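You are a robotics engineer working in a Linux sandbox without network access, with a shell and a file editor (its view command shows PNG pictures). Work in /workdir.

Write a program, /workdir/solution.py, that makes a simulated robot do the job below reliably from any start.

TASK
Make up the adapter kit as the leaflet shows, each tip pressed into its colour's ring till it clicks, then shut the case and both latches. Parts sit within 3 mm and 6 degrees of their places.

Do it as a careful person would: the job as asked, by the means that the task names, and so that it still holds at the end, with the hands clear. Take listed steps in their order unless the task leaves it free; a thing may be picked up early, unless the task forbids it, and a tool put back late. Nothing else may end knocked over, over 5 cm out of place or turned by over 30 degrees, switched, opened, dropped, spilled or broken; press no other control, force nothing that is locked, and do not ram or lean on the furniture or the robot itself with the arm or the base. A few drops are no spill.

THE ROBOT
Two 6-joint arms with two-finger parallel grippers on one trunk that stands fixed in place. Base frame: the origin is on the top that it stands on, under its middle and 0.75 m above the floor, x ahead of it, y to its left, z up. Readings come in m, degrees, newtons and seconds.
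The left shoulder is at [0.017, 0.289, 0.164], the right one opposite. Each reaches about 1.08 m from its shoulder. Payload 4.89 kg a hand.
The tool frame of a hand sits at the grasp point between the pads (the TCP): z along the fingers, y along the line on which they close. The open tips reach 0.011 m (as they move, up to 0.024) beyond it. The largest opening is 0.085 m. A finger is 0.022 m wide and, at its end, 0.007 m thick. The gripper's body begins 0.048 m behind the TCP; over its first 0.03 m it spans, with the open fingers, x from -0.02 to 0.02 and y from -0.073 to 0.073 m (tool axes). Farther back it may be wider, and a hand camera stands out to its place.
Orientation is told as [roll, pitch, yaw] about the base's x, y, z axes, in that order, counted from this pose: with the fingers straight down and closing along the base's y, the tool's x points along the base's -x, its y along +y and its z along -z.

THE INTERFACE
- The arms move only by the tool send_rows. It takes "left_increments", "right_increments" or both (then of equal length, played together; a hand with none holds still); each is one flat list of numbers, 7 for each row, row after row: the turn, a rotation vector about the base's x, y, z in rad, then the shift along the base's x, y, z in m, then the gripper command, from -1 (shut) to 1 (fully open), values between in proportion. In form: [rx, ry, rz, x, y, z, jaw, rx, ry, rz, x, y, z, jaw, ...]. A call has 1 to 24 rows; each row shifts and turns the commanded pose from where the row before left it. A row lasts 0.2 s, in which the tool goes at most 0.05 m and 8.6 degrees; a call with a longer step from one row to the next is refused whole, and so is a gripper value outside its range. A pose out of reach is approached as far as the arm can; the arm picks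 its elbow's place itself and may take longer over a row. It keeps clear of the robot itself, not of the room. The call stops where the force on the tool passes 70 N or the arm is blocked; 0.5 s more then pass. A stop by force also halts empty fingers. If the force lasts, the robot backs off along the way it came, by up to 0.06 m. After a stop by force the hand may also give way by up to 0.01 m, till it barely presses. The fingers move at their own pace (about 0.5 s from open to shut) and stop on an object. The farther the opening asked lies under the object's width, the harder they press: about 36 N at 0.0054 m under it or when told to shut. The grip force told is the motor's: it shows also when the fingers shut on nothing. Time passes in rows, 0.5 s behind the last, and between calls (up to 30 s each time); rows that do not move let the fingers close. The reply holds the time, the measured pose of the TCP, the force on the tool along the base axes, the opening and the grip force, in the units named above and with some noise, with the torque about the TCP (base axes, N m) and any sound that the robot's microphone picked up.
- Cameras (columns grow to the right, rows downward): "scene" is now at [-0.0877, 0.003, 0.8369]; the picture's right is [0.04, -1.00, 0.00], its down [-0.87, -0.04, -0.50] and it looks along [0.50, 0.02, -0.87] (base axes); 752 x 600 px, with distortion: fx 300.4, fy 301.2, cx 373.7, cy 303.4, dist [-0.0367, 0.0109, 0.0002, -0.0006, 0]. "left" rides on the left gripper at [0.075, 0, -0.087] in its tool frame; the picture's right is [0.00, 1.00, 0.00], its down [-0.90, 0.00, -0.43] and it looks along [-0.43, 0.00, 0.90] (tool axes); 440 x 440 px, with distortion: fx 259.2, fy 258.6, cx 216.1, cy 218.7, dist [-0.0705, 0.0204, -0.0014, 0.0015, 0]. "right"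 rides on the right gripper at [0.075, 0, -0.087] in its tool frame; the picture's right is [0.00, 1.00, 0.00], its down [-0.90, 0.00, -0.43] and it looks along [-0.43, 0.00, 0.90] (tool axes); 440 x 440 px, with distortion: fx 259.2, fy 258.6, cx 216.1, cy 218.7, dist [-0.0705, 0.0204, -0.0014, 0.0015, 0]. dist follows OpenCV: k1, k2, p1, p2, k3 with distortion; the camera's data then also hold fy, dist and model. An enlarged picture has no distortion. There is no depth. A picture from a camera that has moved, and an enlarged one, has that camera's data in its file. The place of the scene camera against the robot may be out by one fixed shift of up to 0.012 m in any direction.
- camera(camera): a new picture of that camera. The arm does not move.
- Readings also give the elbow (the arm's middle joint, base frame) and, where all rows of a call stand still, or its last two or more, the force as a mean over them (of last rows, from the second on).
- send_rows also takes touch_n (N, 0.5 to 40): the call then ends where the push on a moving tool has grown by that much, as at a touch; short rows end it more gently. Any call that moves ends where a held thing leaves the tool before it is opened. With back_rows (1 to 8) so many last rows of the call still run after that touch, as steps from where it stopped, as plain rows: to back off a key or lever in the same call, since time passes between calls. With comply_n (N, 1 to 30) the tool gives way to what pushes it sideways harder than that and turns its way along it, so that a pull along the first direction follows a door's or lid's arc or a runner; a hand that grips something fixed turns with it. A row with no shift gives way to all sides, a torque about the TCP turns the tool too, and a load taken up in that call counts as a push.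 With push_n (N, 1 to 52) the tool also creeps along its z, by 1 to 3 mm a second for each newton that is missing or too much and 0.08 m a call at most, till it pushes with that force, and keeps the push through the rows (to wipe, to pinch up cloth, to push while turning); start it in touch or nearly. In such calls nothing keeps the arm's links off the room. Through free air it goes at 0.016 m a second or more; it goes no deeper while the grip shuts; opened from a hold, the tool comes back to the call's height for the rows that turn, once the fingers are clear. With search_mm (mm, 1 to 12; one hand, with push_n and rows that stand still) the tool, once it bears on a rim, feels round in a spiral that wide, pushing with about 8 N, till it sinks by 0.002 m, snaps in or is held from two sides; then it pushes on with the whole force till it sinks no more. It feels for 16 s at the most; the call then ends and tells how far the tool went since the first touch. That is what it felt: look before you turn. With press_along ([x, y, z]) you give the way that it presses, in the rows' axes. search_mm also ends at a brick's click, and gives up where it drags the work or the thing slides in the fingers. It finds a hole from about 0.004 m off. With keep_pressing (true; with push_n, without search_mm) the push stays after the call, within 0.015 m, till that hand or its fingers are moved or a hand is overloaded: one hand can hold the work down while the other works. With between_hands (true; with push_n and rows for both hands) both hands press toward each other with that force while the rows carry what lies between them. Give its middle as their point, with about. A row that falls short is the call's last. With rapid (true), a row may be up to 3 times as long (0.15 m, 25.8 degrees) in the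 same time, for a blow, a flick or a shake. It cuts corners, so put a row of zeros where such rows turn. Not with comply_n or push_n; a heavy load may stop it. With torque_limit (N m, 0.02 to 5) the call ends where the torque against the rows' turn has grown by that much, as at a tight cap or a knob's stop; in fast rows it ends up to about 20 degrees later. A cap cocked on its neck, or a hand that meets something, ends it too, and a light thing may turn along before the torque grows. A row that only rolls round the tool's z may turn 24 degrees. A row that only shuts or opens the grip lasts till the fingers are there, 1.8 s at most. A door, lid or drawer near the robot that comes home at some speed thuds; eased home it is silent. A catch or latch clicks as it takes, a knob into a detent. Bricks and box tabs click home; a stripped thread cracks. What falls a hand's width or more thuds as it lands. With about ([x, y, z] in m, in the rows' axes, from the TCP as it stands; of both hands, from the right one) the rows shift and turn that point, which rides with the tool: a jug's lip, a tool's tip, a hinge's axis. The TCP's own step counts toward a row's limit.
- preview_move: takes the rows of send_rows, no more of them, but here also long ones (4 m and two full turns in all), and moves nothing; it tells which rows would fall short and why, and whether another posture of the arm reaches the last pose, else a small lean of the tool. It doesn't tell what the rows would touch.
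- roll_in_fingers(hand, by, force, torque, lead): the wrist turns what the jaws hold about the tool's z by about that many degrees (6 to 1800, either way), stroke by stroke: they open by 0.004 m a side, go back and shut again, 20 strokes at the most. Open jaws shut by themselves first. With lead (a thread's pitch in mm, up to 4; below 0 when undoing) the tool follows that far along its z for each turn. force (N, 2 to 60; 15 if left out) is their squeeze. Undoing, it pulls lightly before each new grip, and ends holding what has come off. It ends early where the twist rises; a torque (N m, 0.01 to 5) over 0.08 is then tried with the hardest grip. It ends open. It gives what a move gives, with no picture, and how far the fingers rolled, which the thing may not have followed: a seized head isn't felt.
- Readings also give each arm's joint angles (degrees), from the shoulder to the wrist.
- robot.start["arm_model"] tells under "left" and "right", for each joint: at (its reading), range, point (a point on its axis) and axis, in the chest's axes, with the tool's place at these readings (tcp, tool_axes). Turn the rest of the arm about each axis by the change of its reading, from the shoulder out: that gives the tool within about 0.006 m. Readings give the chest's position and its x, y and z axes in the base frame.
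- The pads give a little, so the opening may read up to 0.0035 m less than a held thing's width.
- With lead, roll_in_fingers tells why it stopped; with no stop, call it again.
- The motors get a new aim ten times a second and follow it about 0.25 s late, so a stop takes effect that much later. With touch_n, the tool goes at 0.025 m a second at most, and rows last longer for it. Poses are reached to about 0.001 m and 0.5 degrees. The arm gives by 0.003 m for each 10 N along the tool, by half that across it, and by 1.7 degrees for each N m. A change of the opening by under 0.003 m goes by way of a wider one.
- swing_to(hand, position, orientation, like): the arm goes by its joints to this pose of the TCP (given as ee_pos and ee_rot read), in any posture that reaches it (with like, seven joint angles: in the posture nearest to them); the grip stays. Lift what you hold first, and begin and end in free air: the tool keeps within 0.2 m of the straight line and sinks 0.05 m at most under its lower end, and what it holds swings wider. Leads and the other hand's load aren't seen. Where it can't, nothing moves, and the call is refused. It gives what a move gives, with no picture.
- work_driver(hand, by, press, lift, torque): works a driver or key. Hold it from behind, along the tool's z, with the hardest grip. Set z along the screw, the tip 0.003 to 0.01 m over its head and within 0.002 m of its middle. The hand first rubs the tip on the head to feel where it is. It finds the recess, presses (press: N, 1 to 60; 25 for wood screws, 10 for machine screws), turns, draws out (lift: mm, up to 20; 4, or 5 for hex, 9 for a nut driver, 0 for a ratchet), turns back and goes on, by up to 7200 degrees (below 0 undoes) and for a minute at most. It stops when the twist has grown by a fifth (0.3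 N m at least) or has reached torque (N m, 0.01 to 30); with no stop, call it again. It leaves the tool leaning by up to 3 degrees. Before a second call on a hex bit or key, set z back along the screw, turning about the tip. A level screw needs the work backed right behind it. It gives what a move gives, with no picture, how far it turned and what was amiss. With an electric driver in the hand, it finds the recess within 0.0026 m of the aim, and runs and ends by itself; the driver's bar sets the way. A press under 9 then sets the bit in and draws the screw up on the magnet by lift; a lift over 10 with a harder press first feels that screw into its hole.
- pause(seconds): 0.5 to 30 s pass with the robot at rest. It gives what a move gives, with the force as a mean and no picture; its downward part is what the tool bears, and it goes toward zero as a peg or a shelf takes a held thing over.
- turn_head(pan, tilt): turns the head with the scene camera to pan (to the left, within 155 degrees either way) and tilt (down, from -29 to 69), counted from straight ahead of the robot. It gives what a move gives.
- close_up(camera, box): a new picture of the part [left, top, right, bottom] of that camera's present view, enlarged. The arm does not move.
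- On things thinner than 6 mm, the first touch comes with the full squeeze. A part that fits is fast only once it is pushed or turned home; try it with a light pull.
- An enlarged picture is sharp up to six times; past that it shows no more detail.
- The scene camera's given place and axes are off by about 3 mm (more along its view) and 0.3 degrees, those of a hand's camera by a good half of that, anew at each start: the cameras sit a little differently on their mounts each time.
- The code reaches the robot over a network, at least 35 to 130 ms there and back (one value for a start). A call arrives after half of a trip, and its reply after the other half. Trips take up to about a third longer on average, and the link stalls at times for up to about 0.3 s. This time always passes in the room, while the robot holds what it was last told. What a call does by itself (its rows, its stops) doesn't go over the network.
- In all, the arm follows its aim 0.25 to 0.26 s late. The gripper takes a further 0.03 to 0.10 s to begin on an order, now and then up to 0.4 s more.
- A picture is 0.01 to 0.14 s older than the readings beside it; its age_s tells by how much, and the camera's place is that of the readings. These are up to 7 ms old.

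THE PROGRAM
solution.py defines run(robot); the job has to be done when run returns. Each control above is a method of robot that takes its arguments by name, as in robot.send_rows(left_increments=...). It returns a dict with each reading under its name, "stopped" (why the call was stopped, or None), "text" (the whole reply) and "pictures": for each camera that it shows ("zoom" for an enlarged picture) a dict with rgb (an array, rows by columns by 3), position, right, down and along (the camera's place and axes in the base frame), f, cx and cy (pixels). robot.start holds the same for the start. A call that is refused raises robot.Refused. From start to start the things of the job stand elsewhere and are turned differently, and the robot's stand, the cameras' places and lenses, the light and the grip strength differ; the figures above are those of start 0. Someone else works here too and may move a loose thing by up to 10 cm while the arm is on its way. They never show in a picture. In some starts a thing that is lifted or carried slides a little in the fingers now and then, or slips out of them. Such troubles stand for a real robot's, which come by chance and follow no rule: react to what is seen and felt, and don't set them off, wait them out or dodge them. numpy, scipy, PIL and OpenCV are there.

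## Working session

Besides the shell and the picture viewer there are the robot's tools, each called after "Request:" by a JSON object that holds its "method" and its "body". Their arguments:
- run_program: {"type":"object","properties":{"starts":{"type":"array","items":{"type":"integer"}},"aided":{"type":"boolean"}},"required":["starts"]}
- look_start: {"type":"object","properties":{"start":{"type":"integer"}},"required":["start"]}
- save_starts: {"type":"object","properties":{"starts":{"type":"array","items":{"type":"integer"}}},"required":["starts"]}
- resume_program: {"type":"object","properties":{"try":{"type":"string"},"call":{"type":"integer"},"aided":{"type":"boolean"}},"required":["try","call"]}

Start 0 reads:
time: 0.0
left_ee_pos: [0.6415, 0.088, 0.2571]
left_ee_rot: [0.0, 0.0, 0.0]
left_wrist_force: [0.2, -0.2, -0.4]
left_torque: [0.02, 0.01, -0.01]
left_opening: 0.085
left_grasp_force: 0.0
left_joint angles: [18.2, 23.3, 0.0, 74.9, 98.1, 90.0, 18.2]
left_elbow: [0.2194, 0.3593, 0.5564]
right_ee_pos: [0.6221, -0.5061, 0.2846]
right_ee_rot: [0.0, 0.0, 0.0]
right_wrist_force: [-0.1, -0.2, 0.0]
right_torque: [0.04, -0.02, 0.0]
right_opening: 0.0854
right_grasp_force: 0.1
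right_joint angles: [-22.3, 8.8, 0.0, 89.6, 98.4, 90.0, -22.3]
right_elbow: [0.1244, -0.4422, 0.5829]
chest position: [-0.0, 0.0002, 0.164]
chest axes: [[1.0, -0.0002, 0.0], [0.0002, 1.0, 0.0], [0.0, 0.0, 1.0]]
head pan, tilt: [2.4, 60.2]
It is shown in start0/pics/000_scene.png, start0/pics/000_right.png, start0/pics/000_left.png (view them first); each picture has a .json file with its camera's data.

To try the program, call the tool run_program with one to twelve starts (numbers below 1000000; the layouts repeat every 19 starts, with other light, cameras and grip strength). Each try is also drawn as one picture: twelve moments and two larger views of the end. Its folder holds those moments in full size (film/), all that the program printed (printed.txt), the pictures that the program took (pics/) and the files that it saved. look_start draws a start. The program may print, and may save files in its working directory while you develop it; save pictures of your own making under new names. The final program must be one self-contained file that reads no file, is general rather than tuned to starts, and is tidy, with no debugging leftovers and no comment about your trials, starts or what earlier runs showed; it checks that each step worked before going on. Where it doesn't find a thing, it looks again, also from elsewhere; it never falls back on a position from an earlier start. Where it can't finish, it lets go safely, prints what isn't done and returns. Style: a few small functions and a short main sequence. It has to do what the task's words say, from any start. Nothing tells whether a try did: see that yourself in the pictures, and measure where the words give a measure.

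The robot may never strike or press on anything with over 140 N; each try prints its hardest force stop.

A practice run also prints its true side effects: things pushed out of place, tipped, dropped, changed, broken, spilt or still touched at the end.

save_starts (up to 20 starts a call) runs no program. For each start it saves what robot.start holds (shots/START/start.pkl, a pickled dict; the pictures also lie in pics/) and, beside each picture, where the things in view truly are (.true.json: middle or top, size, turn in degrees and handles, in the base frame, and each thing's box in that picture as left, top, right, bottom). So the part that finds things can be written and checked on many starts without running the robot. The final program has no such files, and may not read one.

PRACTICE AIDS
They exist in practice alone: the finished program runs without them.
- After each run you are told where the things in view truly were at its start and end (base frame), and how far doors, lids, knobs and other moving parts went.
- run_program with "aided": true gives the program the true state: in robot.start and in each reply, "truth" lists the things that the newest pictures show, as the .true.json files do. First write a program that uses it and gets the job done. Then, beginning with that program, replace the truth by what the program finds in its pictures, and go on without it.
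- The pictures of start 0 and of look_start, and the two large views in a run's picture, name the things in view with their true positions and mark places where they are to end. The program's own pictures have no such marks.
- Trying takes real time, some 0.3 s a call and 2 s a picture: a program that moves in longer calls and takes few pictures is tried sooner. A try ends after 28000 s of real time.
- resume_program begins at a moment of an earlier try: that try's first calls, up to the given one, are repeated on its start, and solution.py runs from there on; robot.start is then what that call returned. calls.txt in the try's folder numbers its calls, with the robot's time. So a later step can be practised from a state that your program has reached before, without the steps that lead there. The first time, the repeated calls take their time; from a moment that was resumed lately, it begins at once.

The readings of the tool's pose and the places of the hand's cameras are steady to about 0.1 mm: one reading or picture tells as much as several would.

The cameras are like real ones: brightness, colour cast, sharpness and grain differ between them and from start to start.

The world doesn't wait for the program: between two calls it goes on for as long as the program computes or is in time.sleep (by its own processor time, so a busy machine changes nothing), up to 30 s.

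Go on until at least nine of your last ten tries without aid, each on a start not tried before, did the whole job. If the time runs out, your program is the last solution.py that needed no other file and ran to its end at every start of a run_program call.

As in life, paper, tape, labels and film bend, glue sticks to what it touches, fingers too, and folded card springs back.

```bash
cd /workdir; ls -laR . | head -50; cat start0/pics/*.json
```

```text
.:
total 16
drwxr-xr-x  4 agent agent 4096 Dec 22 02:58 .
drwxr-xr-x 22 root  root  4096 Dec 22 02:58 ..
drwxr-xr-x  2 agent agent 4096 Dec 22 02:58 pics
drwxr-xr-x  3 agent agent 4096 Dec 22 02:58 start0

./pics:
total 8
drwxr-xr-x 2 agent agent 4096 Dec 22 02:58 .
drwxr-xr-x 4 agent agent 4096 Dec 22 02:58 ..

./start0:
total 12
drwxr-xr-x 3 agent agent 4096 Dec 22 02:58 .
drwxr-xr-x 4 agent agent 4096 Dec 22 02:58 ..
drwxr-xr-x 2 agent agent 4096 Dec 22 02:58 pics

./start0/pics:
total 940
drwxr-xr-x 2 agent agent   4096 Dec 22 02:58 .
drwxr-xr-x 3 agent agent   4096 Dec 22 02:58 ..
-rw-r--r-- 1 agent agent    273 Jan  1  1970 000_left.json
-rw-r--r-- 1 agent agent 205137 Jan  1  1970 000_left.png
-rw-r--r-- 1 agent agent    276 Jan  1  1970 000_right.json
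-rw-r--r-- 1 agent agent 191216 Jan  1  1970 000_right.png
-rw-r--r-- 1 agent agent    276 Jan  1  1970 000_scene.json
-rw-r--r-- 1 agent agent 540130 Jan  1  1970 000_scene.png
{"position": [0.567, 0.0868, 0.342], "right": [0.0002, 1.0, -0.0017], "down": [0.9029, 0.0007, 0.4299], "along": [0.4299, -0.0017, -0.9029], "f": 259.2, "cx": 216.1, "cy": 218.7, "fy": 258.6, "dist": [-0.0705, 0.0204, -0.0014, 0.0015, 0], "model": "radial", "age_s": 0.043}{"position": [0.5484, -0.5056, 0.3706], "right": [0.0004, 1.0, -0.0014], "down": [0.9029, 0.0002, 0.4299], "along": [0.4299, -0.0015, -0.9029], "f": 259.2, "cx": 216.1, "cy": 218.7, "fy": 258.6, "dist": [-0.0705, 0.0204, -0.0014, 0.0015, 0], "model": "radial", "age_s": 0.047}{"position": [-0.0877, 0.003, 0.8369], "right": [0.0416, -0.9991, 0.0], "down": [-0.8671, -0.0361, -0.4967], "along": [0.4963, 0.0207, -0.8679], "f": 300.4, "cx": 373.7, "cy": 303.4, "fy": 301.2, "dist": [-0.0367, 0.0109, 0.0002, -0.0006, 0], "model": "radial", "age_s": 0.05}
```

View /workdir/start0/pics/000_scene.png

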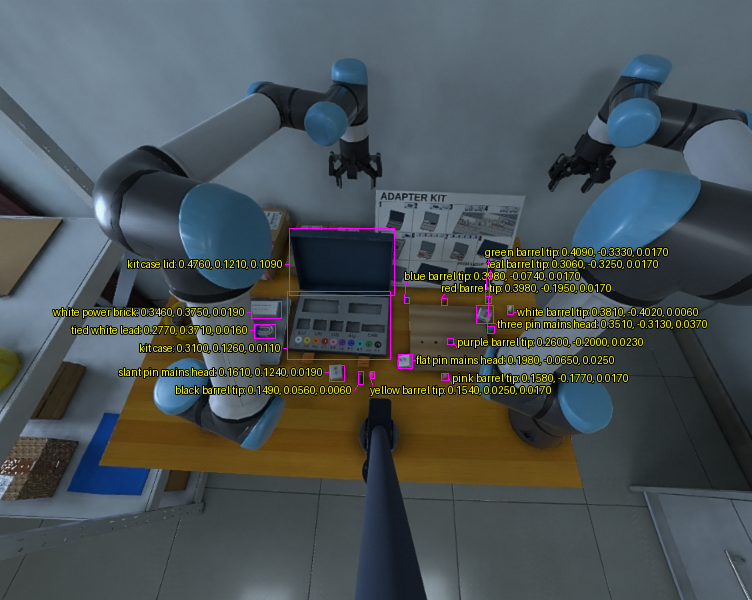

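View /workdir/start0/pics/000_right.png

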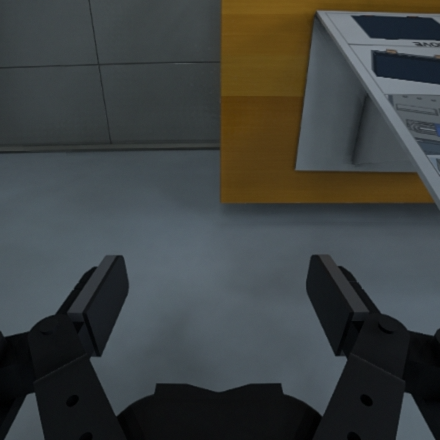

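View /workdir/start0/pics/000_left.png

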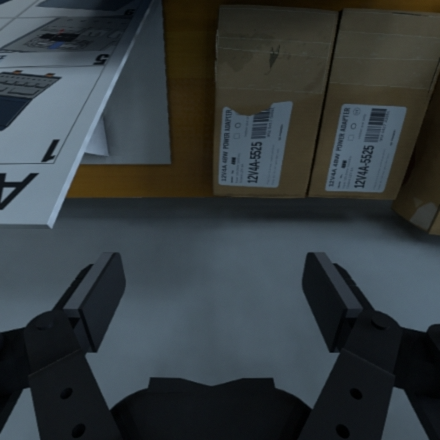

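Request:
{"method": "save_starts", "body": {"starts": [0,1,2,3,4,5,6,7,8,9,10,11,12,13,14,15,16,17,18]}}

```text
shots/0: start.pkl, pics/000_scene.true.json, pics/000_right.true.json, pics/000_left.true.json
shots/1: start.pkl, pics/000_scene.true.json, pics/000_right.true.json, pics/000_left.true.json
shots/2: start.pkl, pics/000_scene.true.json, pics/000_right.true.json, pics/000_left.true.json
shots/3: start.pkl, pics/000_scene.true.json, pics/000_right.true.json, pics/000_left.true.json
shots/4: start.pkl, pics/000_scene.true.json, pics/000_right.true.json, pics/000_left.true.json
shots/5: start.pkl, pics/000_scene.true.json, pics/000_right.true.json, pics/000_left.true.json
shots/6: start.pkl, pics/000_scene.true.json, pics/000_right.true.json, pics/000_left.true.json
shots/7: start.pkl, pics/000_scene.true.json, pics/000_right.true.json, pics/000_left.true.json
shots/8: start.pkl, pics/000_scene.true.json, pics/000_right.true.json, pics/000_left.true.json
shots/9: start.pkl, pics/000_scene.true.json, pics/000_right.true.json, pics/000_left.true.json
shots/10: start.pkl, pics/000_scene.true.json, pics/000_right.true.json, pics/000_left.true.json
shots/11: start.pkl, pics/000_scene.true.json, pics/000_right.true.json, pics/000_left.true.json
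shots/12: start.pkl, pics/000_scene.true.json, pics/000_right.true.json, pics/000_left.true.json
shots/13: start.pkl, pics/000_scene.true.json, pics/000_right.true.json, pics/000_left.true.json
shots/14: start.pkl, pics/000_scene.true.json, pics/000_right.true.json, pics/000_left.true.json
shots/15: start.pkl, pics/000_scene.true.json, pics/000_right.true.json, pics/000_left.true.json
shots/16: start.pkl, pics/000_scene.true.json, pics/000_right.true.json, pics/000_left.true.json
shots/17: start.pkl, pics/000_scene.true.json, pics/000_right.true.json, pics/000_left.true.json
shots/18: start.pkl, pics/000_scene.true.json, pics/000_right.true.json, pics/000_left.true.json
```

Request:
{"method": "look_start", "body": {"start": 1}}

```text
time: 0.0
left_ee_pos: [0.5531, 0.0925, 0.274]
left_ee_rot: [0.0, 0.0, 0.0]
left_wrist_force: [0.1, -0.2, -0.7]
left_torque: [-0.01, -0.04, 0.03]
left_opening: 0.0852
left_grasp_force: 0.0
left_joint angles: [20.5, 12.2, 0.0, 87.1, 99.3, 90.0, 20.5]
left_elbow: [0.1412, 0.3805, 0.5792]
right_ee_pos: [0.4597, -0.3221, 0.2489]
right_ee_rot: [0.0, 0.0, 0.0]
right_wrist_force: [-0.2, -0.1, 0.1]
right_torque: [-0.01, 0.0, -0.02]
right_opening: 0.0852
right_grasp_force: 0.2
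right_joint angles: [-5.2, -12.7, 0.0, 115.6, 102.9, 90.0, -5.2]
right_elbow: [-0.0311, -0.4051, 0.5769]
chest position: [0.0001, -0.0001, 0.1642]
chest axes: [[1.0, 0.0, 0.0], [0.0, 1.0, 0.0], [0.0, 0.0, 1.0]]
head pan, tilt: [1.8, 54.7]
pictures: runs/002_start1/pics/000_scene.png, runs/002_start1/pics/000_right.png, runs/002_start1/pics/000_left.png
```

```bash
cd /workdir; ls -R shots/0 runs; cat shots/0/pics/000_scene.true.json; python3 -c "
import pickle
d=pickle.load(open('shots/0/start.pkl','rb'))
for k,v in d.items():
    if k=='pictures':
        for c,p in v.items(): print(c,{a:(b if a!='rgb' else b.shape) for a,b in p.items()})
    else: print(k,repr(v))
"; nproc; free -g; python3 -V; pip list 2>/dev/null
```

```text
runs:
002_start1

runs/002_start1:
pics

runs/002_start1/pics:
000_left.json
000_left.png
000_right.json
000_right.png
000_scene.json
000_scene.png

shots/0:
pics
start.pkl

shots/0/pics:
000_left.json
000_left.png
000_left.true.json
000_right.json
000_right.png
000_right.true.json
000_scene.json
000_scene.png
000_scene.true.json
{"time_s": 0.0, "things": [{"name": "kit case", "centre": [0.31, 0.126, 0.011], "size": [0.29, 0.205, 0.022], "yaw": -92.0, "tilt": 0, "foot_top_z": [0.0, 0.022], "box": [287, 291, 390, 359]}, {"name": "white power brick", "centre": [0.346, 0.375, 0.019], "size": [0.11, 0.046, 0.03], "yaw": -89.0, "tilt": 0, "foot_top_z": [0.004, 0.034], "box": [251, 301, 281, 318]}, {"name": "tied white lead", "centre": [0.277, 0.371, 0.016], "size": [0.1, 0.034, 0.024], "yaw": -92.0, "tilt": 0, "foot_top_z": [0.004, 0.028], "box": [254, 324, 275, 338]}, {"name": "slant pin mains head", "centre": [0.161, 0.124, 0.019], "size": [0.038, 0.034, 0.037], "yaw": 11.0, "tilt": 0, "foot_top_z": [0.0, 0.037], "box": [329, 365, 344, 381]}, {"name":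 "flat pin mains head", "centre": [0.198, -0.065, 0.025], "size": [0.038, 0.034, 0.036], "yaw": -91.0, "tilt": 30, "foot_top_z": [0.0, 0.05], "box": [398, 354, 412, 368]}, {"name": "three pin mains head", "centre": [0.351, -0.313, 0.037], "size": [0.038, 0.034, 0.042], "yaw": 65.0, "tilt": 0, "foot_top_z": [0.016, 0.058], "box": [476, 305, 493, 323]}, {"name": "white barrel tip", "centre": [0.381, -0.402, 0.006], "size": [0.012, 0.012, 0.033], "yaw": 62.0, "tilt": 90, "foot_top_z": [0.0, 0.012], "box": [507, 305, 513, 314]}, {"name": "yellow barrel tip", "centre": [0.154, 0.025, 0.017], "size": [0.012, 0.012, 0.033], "yaw": -30.0, "tilt": 0, "foot_top_z": [0.0, 0.033], "box": [370, 371, 374, 378]}, {"name": "red barrel tip", "centre": [0.398, -0.195, 0.017], "size": [0.012, 0.012, 0.033], "yaw": -25.0, "tilt": 0, "foot_top_z": [0.0, 0.033], "box": [441, 298, 447, 305]}, {"name": "pink barrel tip", "centre": [0.158, -0.177, 0.017], "size": [0.012, 0.012, 0.033], "yaw": -16.0, "tilt": 0, "foot_top_z": [0.0, 0.033], "box": [441, 373, 448, 380]}, {"name": "purple barrel tip", "centre": [0.26, -0.2, 0.023], "size": [0.012, 0.012, 0.033], "yaw": -90.0, "tilt": 0, "foot_top_z": [0.006, 0.039], "box": [447, 338, 453, 344]}, {"name": "blue barrel tip", "centre": [0.398, -0.074, 0.017], "size": [0.012, 0.012, 0.033], "yaw": -140.0, "tilt": 0, "foot_top_z": [0.0, 0.033], "box": [404, 297, 409, 303]}, {"name": "teal barrel tip", "centre": [0.306, -0.325, 0.017], "size": [0.012, 0.012, 0.033], "yaw": 171.0, "tilt": 0, "foot_top_z": [0.0, 0.033], "box": [487, 326, 494, 333]}, {"name": "green barrel tip", "centre": [0.409, -0.333, 0.017], "size": [0.012, 0.012, 0.033], "yaw": -110.0, "tilt": 0, "foot_top_z": [0.0, 0.033], "box": [485, 296, 491, 303]}, {"name": "black barrel tip", "centre":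 [0.149, 0.056, 0.006], "size": [0.012, 0.012, 0.033], "yaw": 99.0, "tilt": 90, "foot_top_z": [-0.001, 0.013], "box": [358, 371, 363, 384]}, {"name": "kit case lid", "centre": [0.476, 0.121, 0.109], "handles": [[0.496, 0.12, 0.204]], "moves": "turns", "axis": [0.03, 1.0, 0.0], "pivot": [0.414, 0.123, 0.022], "now": 108.0, "shut_open": [0.0, 108.0], "box": [289, 228, 394, 295]}]}stopped None
text 'time: 0.0\nleft_ee_pos: [0.6415, 0.088, 0.2571]\nleft_ee_rot: [0.0, 0.0, 0.0]\nleft_wrist_force: [0.2, -0.2, -0.4]\nleft_torque: [0.02, 0.01, -0.01]\nleft_opening: 0.085\nleft_grasp_force: 0.0\nleft_joint angles: [18.2, 23.3, 0.0, 74.9, 98.1, 90.0, 18.2]\nleft_elbow: [0.2194, 0.3593, 0.5564]\nright_ee_pos: [0.6221, -0.5061, 0.2846]\nright_ee_rot: [0.0, 0.0, 0.0]\nright_wrist_force: [-0.1, -0.2, 0.0]\nright_torque: [0.04, -0.02, 0.0]\nright_opening: 0.0854\nright_grasp_force: 0.1\nright_joint angles: [-22.3, 8.8, 0.0, 89.6, 98.4, 90.0, -22.3]\nright_elbow: [0.1244, -0.4422, 0.5829]\nchest position: [-0.0, 0.0002, 0.164]\nchest axes: [[1.0, -0.0002, 0.0], [0.0002, 1.0, 0.0], [0.0, 0.0, 1.0]]\nhead pan, tilt: [2.4, 60.2]'
time 0.0
left_ee_pos [0.6415, 0.088, 0.2571]
left_ee_rot [0.0, 0.0, 0.0]
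left_wrist_force [0.2, -0.2, -0.4]
left_torque [0.02, 0.01, -0.01]
left_opening 0.085
left_grasp_force 0.0
left_joint angles [18.2, 23.3, 0.0, 74.9, 98.1, 90.0, 18.2]
left_elbow [0.2194, 0.3593, 0.5564]
right_ee_pos [0.6221, -0.5061, 0.2846]
right_ee_rot [0.0, 0.0, 0.0]
right_wrist_force [-0.1, -0.2, 0.0]
right_torque [0.04, -0.02, 0.0]
right_opening 0.0854
right_grasp_force 0.1
right_joint angles [-22.3, 8.8, 0.0, 89.6, 98.4, 90.0, -22.3]
right_elbow [0.1244, -0.4422, 0.5829]
chest position [-0.0, 0.0002, 0.164]
chest axes [[1.0, -0.0002, 0.0], [0.0002, 1.0, 0.0], [0.0, 0.0, 1.0]]
head pan, tilt [2.4, 60.2]
scene {'position': array([-0.0877,  0.003 ,  0.8369]), 'right': array([ 0.0416, -0.9991,  0.    ]), 'down': array([-0.8671, -0.0361, -0.4967]), 'along': array([ 0.4963,  0.0207, -0.8679]), 'f': 300.4, 'cx': 373.7, 'cy': 303.4, 'fy': 301.2, 'dist': array([-0.0367,  0.0109,  0.0002, -0.0006,  0.    ]), 'model': 'radial', 'age_s': 0.05, 'rgb': (600, 752, 3)}
right {'position': array([ 0.5484, -0.5056,  0.3706]), 'right': array([ 4.0e-04,  1.0e+00, -1.4e-03]), 'down': array([9.029e-01, 2.000e-04, 4.299e-01]), 'along': array([ 0.4299, -0.0015, -0.9029]), 'f': 259.2, 'cx': 216.1, 'cy': 218.7, 'fy': 258.6, 'dist': array([-0.0705,  0.0204, -0.0014,  0.0015,  0.    ]), 'model': 'radial', 'age_s': 0.047, 'rgb': (440, 440, 3)}
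left {'position': array([0.567 , 0.0868, 0.342 ]), 'right': array([ 2.0e-04,  1.0e+00, -1.7e-03]), 'down': array([9.029e-01, 7.000e-04, 4.299e-01]), 'along': array([ 0.4299, -0.0017, -0.9029]), 'f': 259.2, 'cx': 216.1, 'cy': 218.7, 'fy': 258.6, 'dist': array([-0.0705,  0.0204, -0.0014,  0.0015,  0.    ]), 'model': 'radial', 'age_s': 0.043, 'rgb': (440, 440, 3)}
arm_model {'left': {'at': [18.17, 23.25, 0.0, 74.87, 98.12, 90.0, 18.16], 'range': [[-170.0, 170.0], [-95.0, 112.0], [0.0, 0.0], [2.0, 164.0], [-66.0, 273.0], [-170.0, 170.0], [-175.0, 175.0]], 'point': [[0.06, 0.42, 0.0], [0.017, 0.2889, 0.0], [0.017, 0.2889, 0.0], [0.2172, 0.361, 0.3905], [0.5859, 0.24, 0.3351], [0.5463, 0.1193, 0.3351], [0.6413, 0.0881, 0.2351]], 'axis': [[0.0, 0.0, -1.0], [0.3119, 0.9501, 0.0], [0.0, 0.0, 0.0], [0.3119, 0.9501, 0.0], [-0.3119, -0.9501, 0.0], [0.9501, -0.3119, 0.0], [0.0, 0.0, 1.0]], 'slides': [False, False, False, False, False, False, False], 'tcp': [0.6413, 0.0881, 0.0931], 'tool_axes': [[-1.0, 0.0002, 0.0], [0.0002, 1.0, 0.0], [0.0, 0.0, -1.0]]}, 'right': {'at': [-22.3, 8.81, 0.0, 89.59, 98.41, 89.99, -22.29], 'range': [[-170.0, 170.0], [-95.0, 112.0], [0.0, 0.0], [2.0, 164.0], [-66.0, 273.0], [-170.0, 170.0], [-175.0, 175.0]], 'point': [[0.06, -0.42, 0.0], [0.1124, -0.2923, 0.0], [0.1124, -0.2923, 0.0], [0.1229, -0.4382, 0.42], [0.4817, -0.5854, 0.3627], [0.5299, -0.4679, 0.3627], [0.6224, -0.5059, 0.2628]], 'axis': [[0.0, 0.0, 1.0], [0.3795, 0.9252, 0.0], [0.0, 0.0, 0.0], [0.3795, 0.9252, 0.0], [-0.3795, -0.9252, 0.0], [-0.9252, 0.3795, -0.0002], [0.0003, 0.0001, -1.0]], 'slides': [False, False, False, False, False, False, False], 'tcp': [0.6224, -0.5059, 0.1207], 'tool_axes': [[-1.0, 0.0003, -0.0003], [0.0003, 1.0, 0.0001], [0.0003, 0.0001, -1.0]]}}
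2
               total        used        free      shared  buff/cache   available
Mem:               3           0           3           0           0           3
Swap:              0           0           0
Python 3.13.15
```

View /workdir/runs/002_start1/pics/000_scene.png

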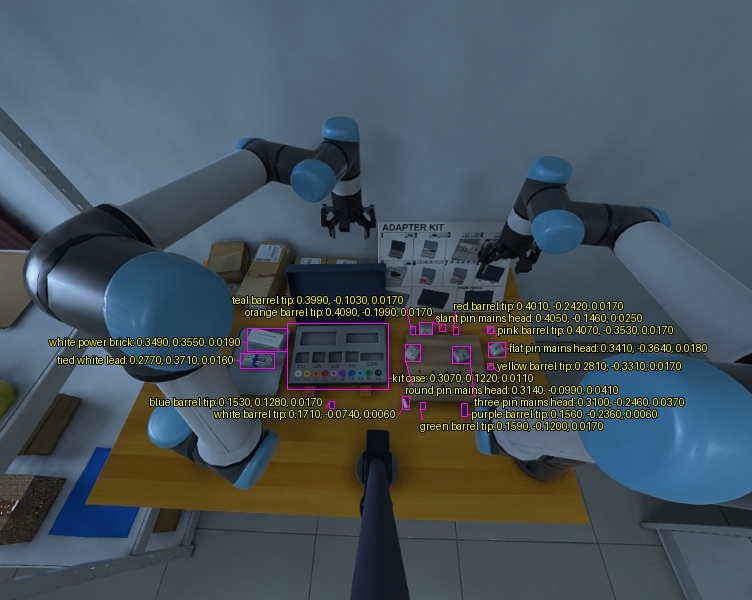

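```bash
cd /workdir; python3 -c "
import json,pickle
for s in range(19):
    t={}
    for c in ['scene','left','right']:
        for x in json.load(open(f'shots/{s}/pics/000_{c}.true.json'))['things']: t[x['name']]=x
    d=pickle.load(open(f'shots/{s}/start.pkl','rb'))
    print('== ',s,d['left_ee_pos'],d['left_ee_rot'],d['right_ee_pos'],d['right_ee_rot'],d['head pan, tilt'],d['pictures']['scene']['position'],d['pictures']['scene']['f'])
    for n,x in t.items():
        print('   %-22s'%n,x['centre'],x.get('yaw'),x.get('tilt'),x.get('foot_top_z'),x.get('pivot',''),x.get('now',''))
" > /tmp/all.txt; head -150 /tmp/all.txt
```

```text
==  0 [0.6415, 0.088, 0.2571] [0.0, 0.0, 0.0] [0.6221, -0.5061, 0.2846] [0.0, 0.0, 0.0] [2.4, 60.2] [-0.0877  0.003   0.8369] 300.4
   kit case               [0.31, 0.126, 0.011] -92.0 0 [0.0, 0.022]  
   white power brick      [0.346, 0.375, 0.019] -89.0 0 [0.004, 0.034]  
   tied white lead        [0.277, 0.371, 0.016] -92.0 0 [0.004, 0.028]  
   slant pin mains head   [0.161, 0.124, 0.019] 11.0 0 [0.0, 0.037]  
   flat pin mains head    [0.198, -0.065, 0.025] -91.0 30 [0.0, 0.05]  
   three pin mains head   [0.351, -0.313, 0.037] 65.0 0 [0.016, 0.058]  
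   white barrel tip       [0.381, -0.402, 0.006] 62.0 90 [0.0, 0.012]  
   yellow barrel tip      [0.154, 0.025, 0.017] -30.0 0 [0.0, 0.033]  
   red barrel tip         [0.398, -0.195, 0.017] -25.0 0 [0.0, 0.033]  
   pink barrel tip        [0.158, -0.177, 0.017] -16.0 0 [0.0, 0.033]  
   purple barrel tip      [0.26, -0.2, 0.023] -90.0 0 [0.006, 0.039]  
   blue barrel tip        [0.398, -0.074, 0.017] -140.0 0 [0.0, 0.033]  
   teal barrel tip        [0.306, -0.325, 0.017] 171.0 0 [0.0, 0.033]  
   green barrel tip       [0.409, -0.333, 0.017] -110.0 0 [0.0, 0.033]  
   black barrel tip       [0.149, 0.056, 0.006] 99.0 90 [-0.001, 0.013]  
   kit case lid           [0.476, 0.121, 0.109] None None None [0.414, 0.123, 0.022] 108.0
==  1 [0.5531, 0.0925, 0.274] [0.0, 0.0, 0.0] [0.4597, -0.3221, 0.2489] [0.0, 0.0, 0.0] [1.8, 54.7] [-0.0807  0.0025  0.8442] 296.8
   kit case               [0.307, 0.122, 0.011] -87.0 0 [0.0, 0.022]  
   white power brick      [0.349, 0.355, 0.019] -102.0 0 [0.004, 0.034]  
   tied white lead        [0.277, 0.371, 0.016] -92.0 0 [0.004, 0.028]  
   slant pin mains head   [0.405, -0.146, 0.025] 90.0 33 [0.0, 0.05]  
   round pin mains head   [0.314, -0.099, 0.041] -30.0 0 [0.016, 0.065]  
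   flat pin mains head    [0.341, -0.364, 0.018] 118.0 0 [0.0, 0.036]  
   three pin mains head   [0.31, -0.246, 0.037] 113.0 0 [0.016, 0.058]  
   white barrel tip       [0.171, -0.074, 0.006] -68.0 90 [0.0, 0.012]  
   yellow barrel tip      [0.281, -0.331, 0.017] -90.0 0 [0.0, 0.033]  
   orange barrel tip      [0.409, -0.199, 0.017] -98.0 0 [0.0, 0.033]  
   red barrel tip         [0.401, -0.242, 0.017] -56.0 0 [0.0, 0.033]  
   pink barrel tip        [0.407, -0.353, 0.017] 134.0 0 [0.0, 0.033]  
   purple barrel tip      [0.156, -0.236, 0.006] -88.0 90 [-0.002, 0.015]  
   blue barrel tip        [0.153, 0.128, 0.017] -7.0 0 [0.0, 0.033]  
   teal barrel tip        [0.399, -0.103, 0.017] 11.0 0 [0.0, 0.033]  
   green barrel tip       [0.159, -0.12, 0.017] 126.0 0 [0.0, 0.033]  
==  2 [0.561, -0.011, 0.3254] [0.0, 0.0, 0.0] [0.3343, -0.7573, 0.3193] [0.0, 0.0, 0.0] [-6.9, 61.4] [-0.0897 -0.0085  0.8354] 322.7
   kit case               [0.341, 0.066, 0.011] -94.0 0 [0.0, 0.022]  
   white power brick      [0.398, 0.32, 0.019] -88.0 0 [0.004, 0.034]  
   tied white lead        [0.327, 0.347, 0.016] -104.0 0 [0.004, 0.028]  
   black car plug         [0.258, 0.345, 0.016] -124.0 0 [0.004, 0.027]  
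   slant pin mains head   [0.453, -0.178, 0.027] -67.0 28 [0.0, 0.055]  
   round pin mains head   [0.306, -0.138, 0.041] 25.0 0 [0.016, 0.065]  
   flat pin mains head    [0.239, -0.206, 0.034] 116.0 0 [0.016, 0.052]  
   three pin mains head   [0.205, -0.379, 0.021] 87.0 0 [0.0, 0.042]  
   white barrel tip       [0.425, -0.442, 0.006] 126.0 90 [0.0, 0.012]  
   yellow barrel tip      [0.304, -0.413, 0.017] -174.0 0 [0.0, 0.033]  
   red barrel tip         [0.456, -0.308, 0.017] 112.0 0 [0.0, 0.033]  
   pink barrel tip        [0.21, -0.334, 0.017] -137.0 0 [0.0, 0.033]  
   purple barrel tip      [0.444, -0.27, 0.017] -15.0 0 [0.0, 0.033]  
   blue barrel tip        [0.26, -0.453, 0.017] -107.0 0 [0.0, 0.033]  
   teal barrel tip        [0.45, -0.227, 0.017] -2.0 0 [0.0, 0.033]  
   green barrel tip       [0.357, -0.118, 0.017] -31.0 0 [0.0, 0.033]  
==  3 [0.4746, -0.0085, 0.2813] [0.0, 0.0, 0.0] [0.4571, -0.6323, 0.3249] [-0.1, -0.1, 0.0] [-0.1, 63.2] [-9.170e-02 -2.000e-04  8.331e-01] 399.1
   kit case               [0.367, 0.067, 0.011] 85.0 0 [0.0, 0.022]  
   white power brick      [0.416, 0.36, 0.019] -96.0 0 [0.004, 0.034]  
   tied white lead        [0.347, 0.364, 0.016] -99.0 0 [0.004, 0.028]  
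   black car plug         [0.257, 0.339, 0.016] 87.0 0 [0.004, 0.027]  
   slant pin mains head   [0.416, -0.242, 0.035] 2.0 0 [0.016, 0.053]  
   round pin mains head   [0.428, -0.415, 0.025] -65.0 0 [0.0, 0.049]  
   flat pin mains head    [0.199, -0.228, 0.026] 34.0 21 [0.0, 0.051]  
   three pin mains head   [0.403, -0.138, 0.037] 164.0 0 [0.016, 0.058]  
   white barrel tip       [0.205, -0.284, 0.006] -82.0 90 [0.0, 0.012]  
   yellow barrel tip      [0.46, -0.278, 0.017] -162.0 0 [0.0, 0.033]  
   red barrel tip         [0.214, -0.115, 0.017] 126.0 0 [0.0, 0.033]  
   pink barrel tip        [0.315, -0.416, 0.017] 122.0 0 [0.0, 0.033]  
   purple barrel tip      [0.309, -0.29, 0.023] 40.0 0 [0.006, 0.039]  
   blue barrel tip        [0.321, -0.467, 0.017] -56.0 0 [0.0, 0.033]  
   green barrel tip       [0.383, -0.385, 0.017] -56.0 0 [0.0, 0.033]  
   black barrel tip       [0.339, -0.377, 0.017] 69.0 0 [0.0, 0.033]  
==  4 [0.5585, 0.0503, 0.2741] [0.0, 0.0, 0.0] [0.5069, -0.4222, 0.3099] [0.0, 0.0, 0.0] [1.6, 61.4] [-0.0892  0.0019  0.8355] 358.4
   kit case               [0.355, 0.05, 0.011] -90.0 0 [0.0, 0.022]  
   white power brick      [0.396, 0.325, 0.019] -89.0 0 [0.004, 0.034]  
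   tied white lead        [0.479, 0.278, 0.012] -89.0 0 [0.0, 0.024]  
   black car plug         [0.199, 0.407, 0.012] 109.0 0 [0.0, 0.023]  
   slant pin mains head   [0.324, -0.311, 0.035] 83.0 0 [0.016, 0.053]  
   round pin mains head   [0.38, -0.108, 0.029] 96.0 60 [0.0, 0.058]  
   flat pin mains head    [0.202, -0.181, 0.025] -178.0 28 [0.0, 0.05]  
   three pin mains head   [0.401, -0.393, 0.028] 139.0 20 [0.0, 0.057]  
   white barrel tip       [0.211, -0.101, 0.006] -71.0 90 [0.0, 0.012]  
   orange barrel tip      [0.46, -0.192, 0.017] 65.0 0 [0.0, 0.033]  
   red barrel tip         [0.455, -0.155, 0.017] 178.0 0 [0.0, 0.033]  
   pink barrel tip        [0.459, -0.356, 0.017] 24.0 0 [0.0, 0.033]  
   purple barrel tip      [0.308, -0.116, 0.006] 0.0 90 [-0.002, 0.015]  
   blue barrel tip        [0.256, -0.406, 0.017] -140.0 0 [0.0, 0.033]  
   teal barrel tip        [0.295, -0.44, 0.017] -39.0 0 [0.0, 0.033]  
   green barrel tip       [0.207, 0.121, 0.017] 89.0 0 [0.0, 0.033]  
==  5 [0.561, -0.0022, 0.3048] [0.0, 0.0, 0.0] [0.5224, -0.6145, 0.2481] [0.0, -0.1, 0.0] [2.8, 60.9] [-0.0886  0.0035  0.836 ] 406.0
   kit case               [0.354, 0.07, 0.011] -87.0 0 [0.0, 0.022]  
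   white power brick      [0.35, 0.314, 0.019] 63.0 0 [0.004, 0.034]  
   tied white lead        [0.206, 0.434, 0.012] -85.0 0 [0.0, 0.024]  
   black car plug         [0.271, 0.347, 0.016] -92.0 0 [0.004, 0.027]  
   slant pin mains head   [0.311, -0.175, 0.035] -27.0 0 [0.016, 0.053]  
   flat pin mains head    [0.368, -0.338, 0.034] 52.0 0 [0.016, 0.052]  
   white barrel tip       [0.254, -0.123, 0.006] -73.0 90 [0.0, 0.012]  
   yellow barrel tip      [0.454, -0.179, 0.017] -166.0 0 [0.0, 0.033]  
   orange barrel tip      [0.215, -0.189, 0.017] -173.0 0 [0.0, 0.033]  
   red barrel tip         [0.202, -0.148, 0.017] -151.0 0 [0.0, 0.033]  
   pink barrel tip        [0.449, -0.337, 0.017] -7.0 0 [0.0, 0.033]  
   purple barrel tip      [0.345, -0.418, 0.017] 28.0 0 [0.0, 0.033]  
   blue barrel tip        [0.225, -0.116, 0.017] -157.0 0 [0.0, 0.033]  
   green barrel tip       [0.446, -0.47, 0.017] -42.0 0 [0.0, 0.033]  
   black barrel tip       [0.353, -0.122, 0.017] 153.0 0 [0.0, 0.033]  
   kit case lid           [0.52, 0.078, 0.109] None None None [0.458, 0.075, 0.022] 108.0
==  6 [0.4743, -0.0217, 0.2775] [0.0, 0.0, 0.0] [0.4399, -0.433, 0.3127] [0.0, 0.0, 0.0] [-5.5, 61.9] [-0.0902 -0.0067  0.8348] 407.3
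   kit case               [0.355, 0.05, 0.011] -90.0 0 [0.0, 0.022]  
   white power brick      [0.382, 0.343, 0.019] -91.0 0 [0.004, 0.034]  
   tied white lead        [0.313, 0.342, 0.016] -94.0 0 [0.004, 0.028]  
   black car plug         [0.481, 0.277, 0.012] 100.0 0 [0.0, 0.023]  
   slant pin mains head   [0.241, -0.14, 0.035] 72.0 0 [0.016, 0.053]  
   round pin mains head   [0.464, -0.321, 0.031] -30.0 29 [0.0, 0.061]  
   three pin mains head   [0.294, -0.268, 0.037] -20.0 0 [0.016, 0.058]  
   white barrel tip       [0.195, -0.257, 0.006] 89.0 90 [-0.002, 0.015]  
   yellow barrel tip      [0.214, -0.197, 0.017] 130.0 0 [0.0, 0.033]  
   red barrel tip         [0.222, 0.011, 0.017] 130.0 0 [0.0, 0.033]  
   pink barrel tip        [0.43, -0.456, 0.017] -21.0 0 [0.0, 0.033]  
   purple barrel tip      [0.368, -0.115, 0.006] 179.0 90 [-0.002, 0.015]  
   blue barrel tip        [0.318, -0.122, 0.017] 45.0 0 [0.0, 0.033]  
   teal barrel tip        [0.294, -0.411, 0.017] 31.0 0 [0.0, 0.033]  
   green barrel tip       [0.208, 0.06, 0.017] -48.0 0 [0.0, 0.033]  
   black barrel tip       [0.211, -0.045, 0.017] 89.0 0 [0.0, 0.033]  
==  7 [0.557, 0.0654, 0.2968] [0.0, 0.0, 0.0] [0.5346, -0.3586, 0.3257] [0.0, 0.0, 0.0] [-6.1, 61.7] [-0.09   -0.0075  0.8351] 398.5
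   kit case               [0.355, 0.05, 0.011] -90.0 0 [0.0, 0.022]  
   white power brick      [0.383, 0.342, 0.019] -84.0 0 [0.004, 0.034]  
   tied white lead        [0.315, 0.332, 0.016] -87.0 0 [0.004, 0.028]  
   black car plug         [0.463, 0.384, 0.012] -93.0 0 [0.0, 0.023]  
   slant pin mains head   [0.471, -0.345, 0.017] -97.0 90 [0.0, 0.034]  
   round pin mains head   [0.429, -0.28, 0.041] 138.0 0 [0.016, 0.065]  
   flat pin mains head    [0.205, -0.38, 0.018] 49.0 0 [0.0, 0.036]  
   three pin mains head   [0.358, -0.313, 0.037] 13.0 0 [0.016, 0.058]  
   white barrel tip       [0.216, -0.059, 0.006] 96.0 90 [0.0, 0.012]  
   yellow barrel tip      [0.273, -0.417, 0.017] -9.0 0 [0.0, 0.033]  
   orange barrel tip      [0.424, -0.399, 0.017] -71.0 0 [0.0, 0.033]  
   red barrel tip         [0.352, -0.372, 0.017] 38.0 0 [0.0, 0.033]  
   pink barrel tip        [0.454, -0.149, 0.006] 88.0 90 [-0.001, 0.013]  
   purple barrel tip      [0.392, -0.383, 0.017] -141.0 0 [0.0, 0.033]  
   blue barrel tip        [0.454, -0.197, 0.017] 163.0 0 [0.0, 0.033]  
   teal barrel tip        [0.196, -0.272, 0.006] 90.0 90 [-0.001, 0.013]  
==  8 [0.4665, -0.088, 0.2601] [0.0, 0.0, 0.0] [0.3035, -0.7764, 0.3177] [-0.1, 0.0, 0.0] [-9.0, 61.3] [-0.09   -0.011   0.8355] 376.0
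   kit case               [0.355, 0.072, 0.011] -87.0 0 [0.0, 0.022]  
   white power brick      [0.43, 0.329, 0.019] -89.0 0 [0.004, 0.034]  
   tied white lead        [0.361, 0.325, 0.016] -92.0 0 [0.004, 0.028]  
   black car plug         [0.301, 0.334, 0.016] -87.0 0 [0.004, 0.027]  
   slant pin mains head   [0.393, -0.397, 0.019] 90.0 0 [0.0, 0.037]  
   round pin mains head   [0.458, -0.314, 0.033] -123.0 24 [0.0, 0.065]  
   flat pin mains head    [0.228, -0.243, 0.034] 103.0 0 [0.016, 0.052]  
   three pin mains head   [0.461, -0.244, 0.027] 80.0 31 [0.0, 0.054]  
   white barrel tip       [0.296, -0.431, 0.006] 117.0 90 [0.0, 0.012]  
   yellow barrel tip      [0.404, -0.468, 0.017] 70.0 0 [0.0, 0.033]  
   orange barrel tip      [0.206, -0.193, 0.017] 77.0 0 [0.0, 0.033]  
   red barrel tip         [0.207, -0.074, 0.017] -123.0 0 [0.0, 0.033]  
   pink barrel tip        [0.212, -0.346, 0.017] 30.0 0 [0.0, 0.033]  
```

```bash
cd /workdir; cat > solution.py <<'E'
import numpy as np
def run(robot):
    r=robot.close_up(camera="scene",box=[365,180,535,300])
    print(r["text"]); print({k:v for k,v in r["pictures"]["zoom"].items() if k!='rgb'}, r["pictures"]["zoom"]["rgb"].shape)
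    r=robot.close_up(camera="scene",box=[275,220,405,390])
    r=robot.close_up(camera="scene",box=[390,280,520,390])
    r=robot.close_up(camera="scene",box=[235,280,315,360])
    r=robot.close_up(camera="scene",box=[280,290,400,390])
    r=robot.close_up(camera="scene",box=[370,185,450,250])
    r=robot.close_up(camera="scene",box=[445,185,530,250])
    r=robot.close_up(camera="scene",box=[370,230,450,295])
    r=robot.close_up(camera="scene",box=[445,230,530,295])
E
```

```text
(no output)
```

Request:
{"method": "run_program", "body": {"starts": [0], "aided": true}}

```text
start 0: the program ran to its end; ended at 1 s after 9 calls; force stops 0; side effects: none; picture: runs/003_start0/film.png
truly, at the start (base frame, m): kit case middle [0.31, 0.126, 0.011], turned -92.0 degrees; white power brick middle [0.346, 0.375, 0.019], turned -89.0 degrees; tied white lead middle [0.277, 0.371, 0.016], turned -92.0 degrees; slant pin mains head middle [0.161, 0.124, 0.019], turned 11.0 degrees; flat pin mains head middle [0.198, -0.065, 0.025], turned -91.0 degrees; three pin mains head middle [0.351, -0.313, 0.037], turned 65.0 degrees; white barrel tip middle [0.381, -0.402, 0.006], turned 62.0 degrees; yellow barrel tip middle [0.154, 0.025, 0.017], turned -30.0 degrees; red barrel tip middle [0.398, -0.195, 0.017], turned -25.0 degrees; pink barrel tip middle [0.158, -0.177, 0.017], turned -16.0 degrees; purple barrel tip middle [0.26, -0.2, 0.023], turned -90.0 degrees; blue barrel tip middle [0.398, -0.074, 0.017], turned -140.0 degrees; teal barrel tip middle [0.306, -0.325, 0.017], turned 171.0 degrees; green barrel tip middle [0.409, -0.333, 0.017], turned -110.0 degrees; black barrel tip middle [0.149, 0.056, 0.006], turned 99.0 degrees; kit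 case lid middle [0.476, 0.121, 0.109], turned to 108.0 degrees (shut 0.0, open 108.0)
truly, at the end (base frame, m): kit case middle [0.31, 0.126, 0.011], turned -92.0 degrees; white power brick middle [0.346, 0.375, 0.019], turned -89.0 degrees; tied white lead middle [0.277, 0.371, 0.016], turned -92.0 degrees; slant pin mains head middle [0.161, 0.124, 0.019], turned 11.0 degrees; flat pin mains head middle [0.198, -0.065, 0.025], turned -91.0 degrees; three pin mains head middle [0.351, -0.313, 0.037], turned 65.0 degrees; white barrel tip middle [0.381, -0.402, 0.006], turned 62.0 degrees; yellow barrel tip middle [0.154, 0.025, 0.017], turned -30.0 degrees; red barrel tip middle [0.398, -0.195, 0.017], turned -25.0 degrees; pink barrel tip middle [0.158, -0.177, 0.017], turned -16.0 degrees; purple barrel tip middle [0.26, -0.2, 0.023], turned -90.0 degrees; blue barrel tip middle [0.398, -0.074, 0.017], turned -140.0 degrees; teal barrel tip middle [0.306, -0.325, 0.017], turned 171.0 degrees; green barrel tip middle [0.409, -0.333, 0.017], turned -110.0 degrees; black barrel tip middle [0.149, 0.056, 0.006], turned 99.0 degrees; kit case lid middle [0.476, 0.121, 0.109], turned to 108.0 degrees (shut 0.0, open 108.0)
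truly, parts that move: kit case lid turns from 0 (shut) to 108 (open) degrees: 108 at the start, 108 to 108 on the way, 108 at the end
4.36 times; it has an f, cx and cy of its own
{'position': array([-0.0877,  0.003 ,  0.8369]), 'right': array([ 0.0418, -0.9991,  0.    ]), 'down': array([-0.8671, -0.0363, -0.4967]), 'along': array([ 0.4963,  0.0208, -0.8679]), 'f': 1308.4, 'cx': 37.9, 'cy': 579.0, 'age_s': 0.026} (599, 752, 3)
```

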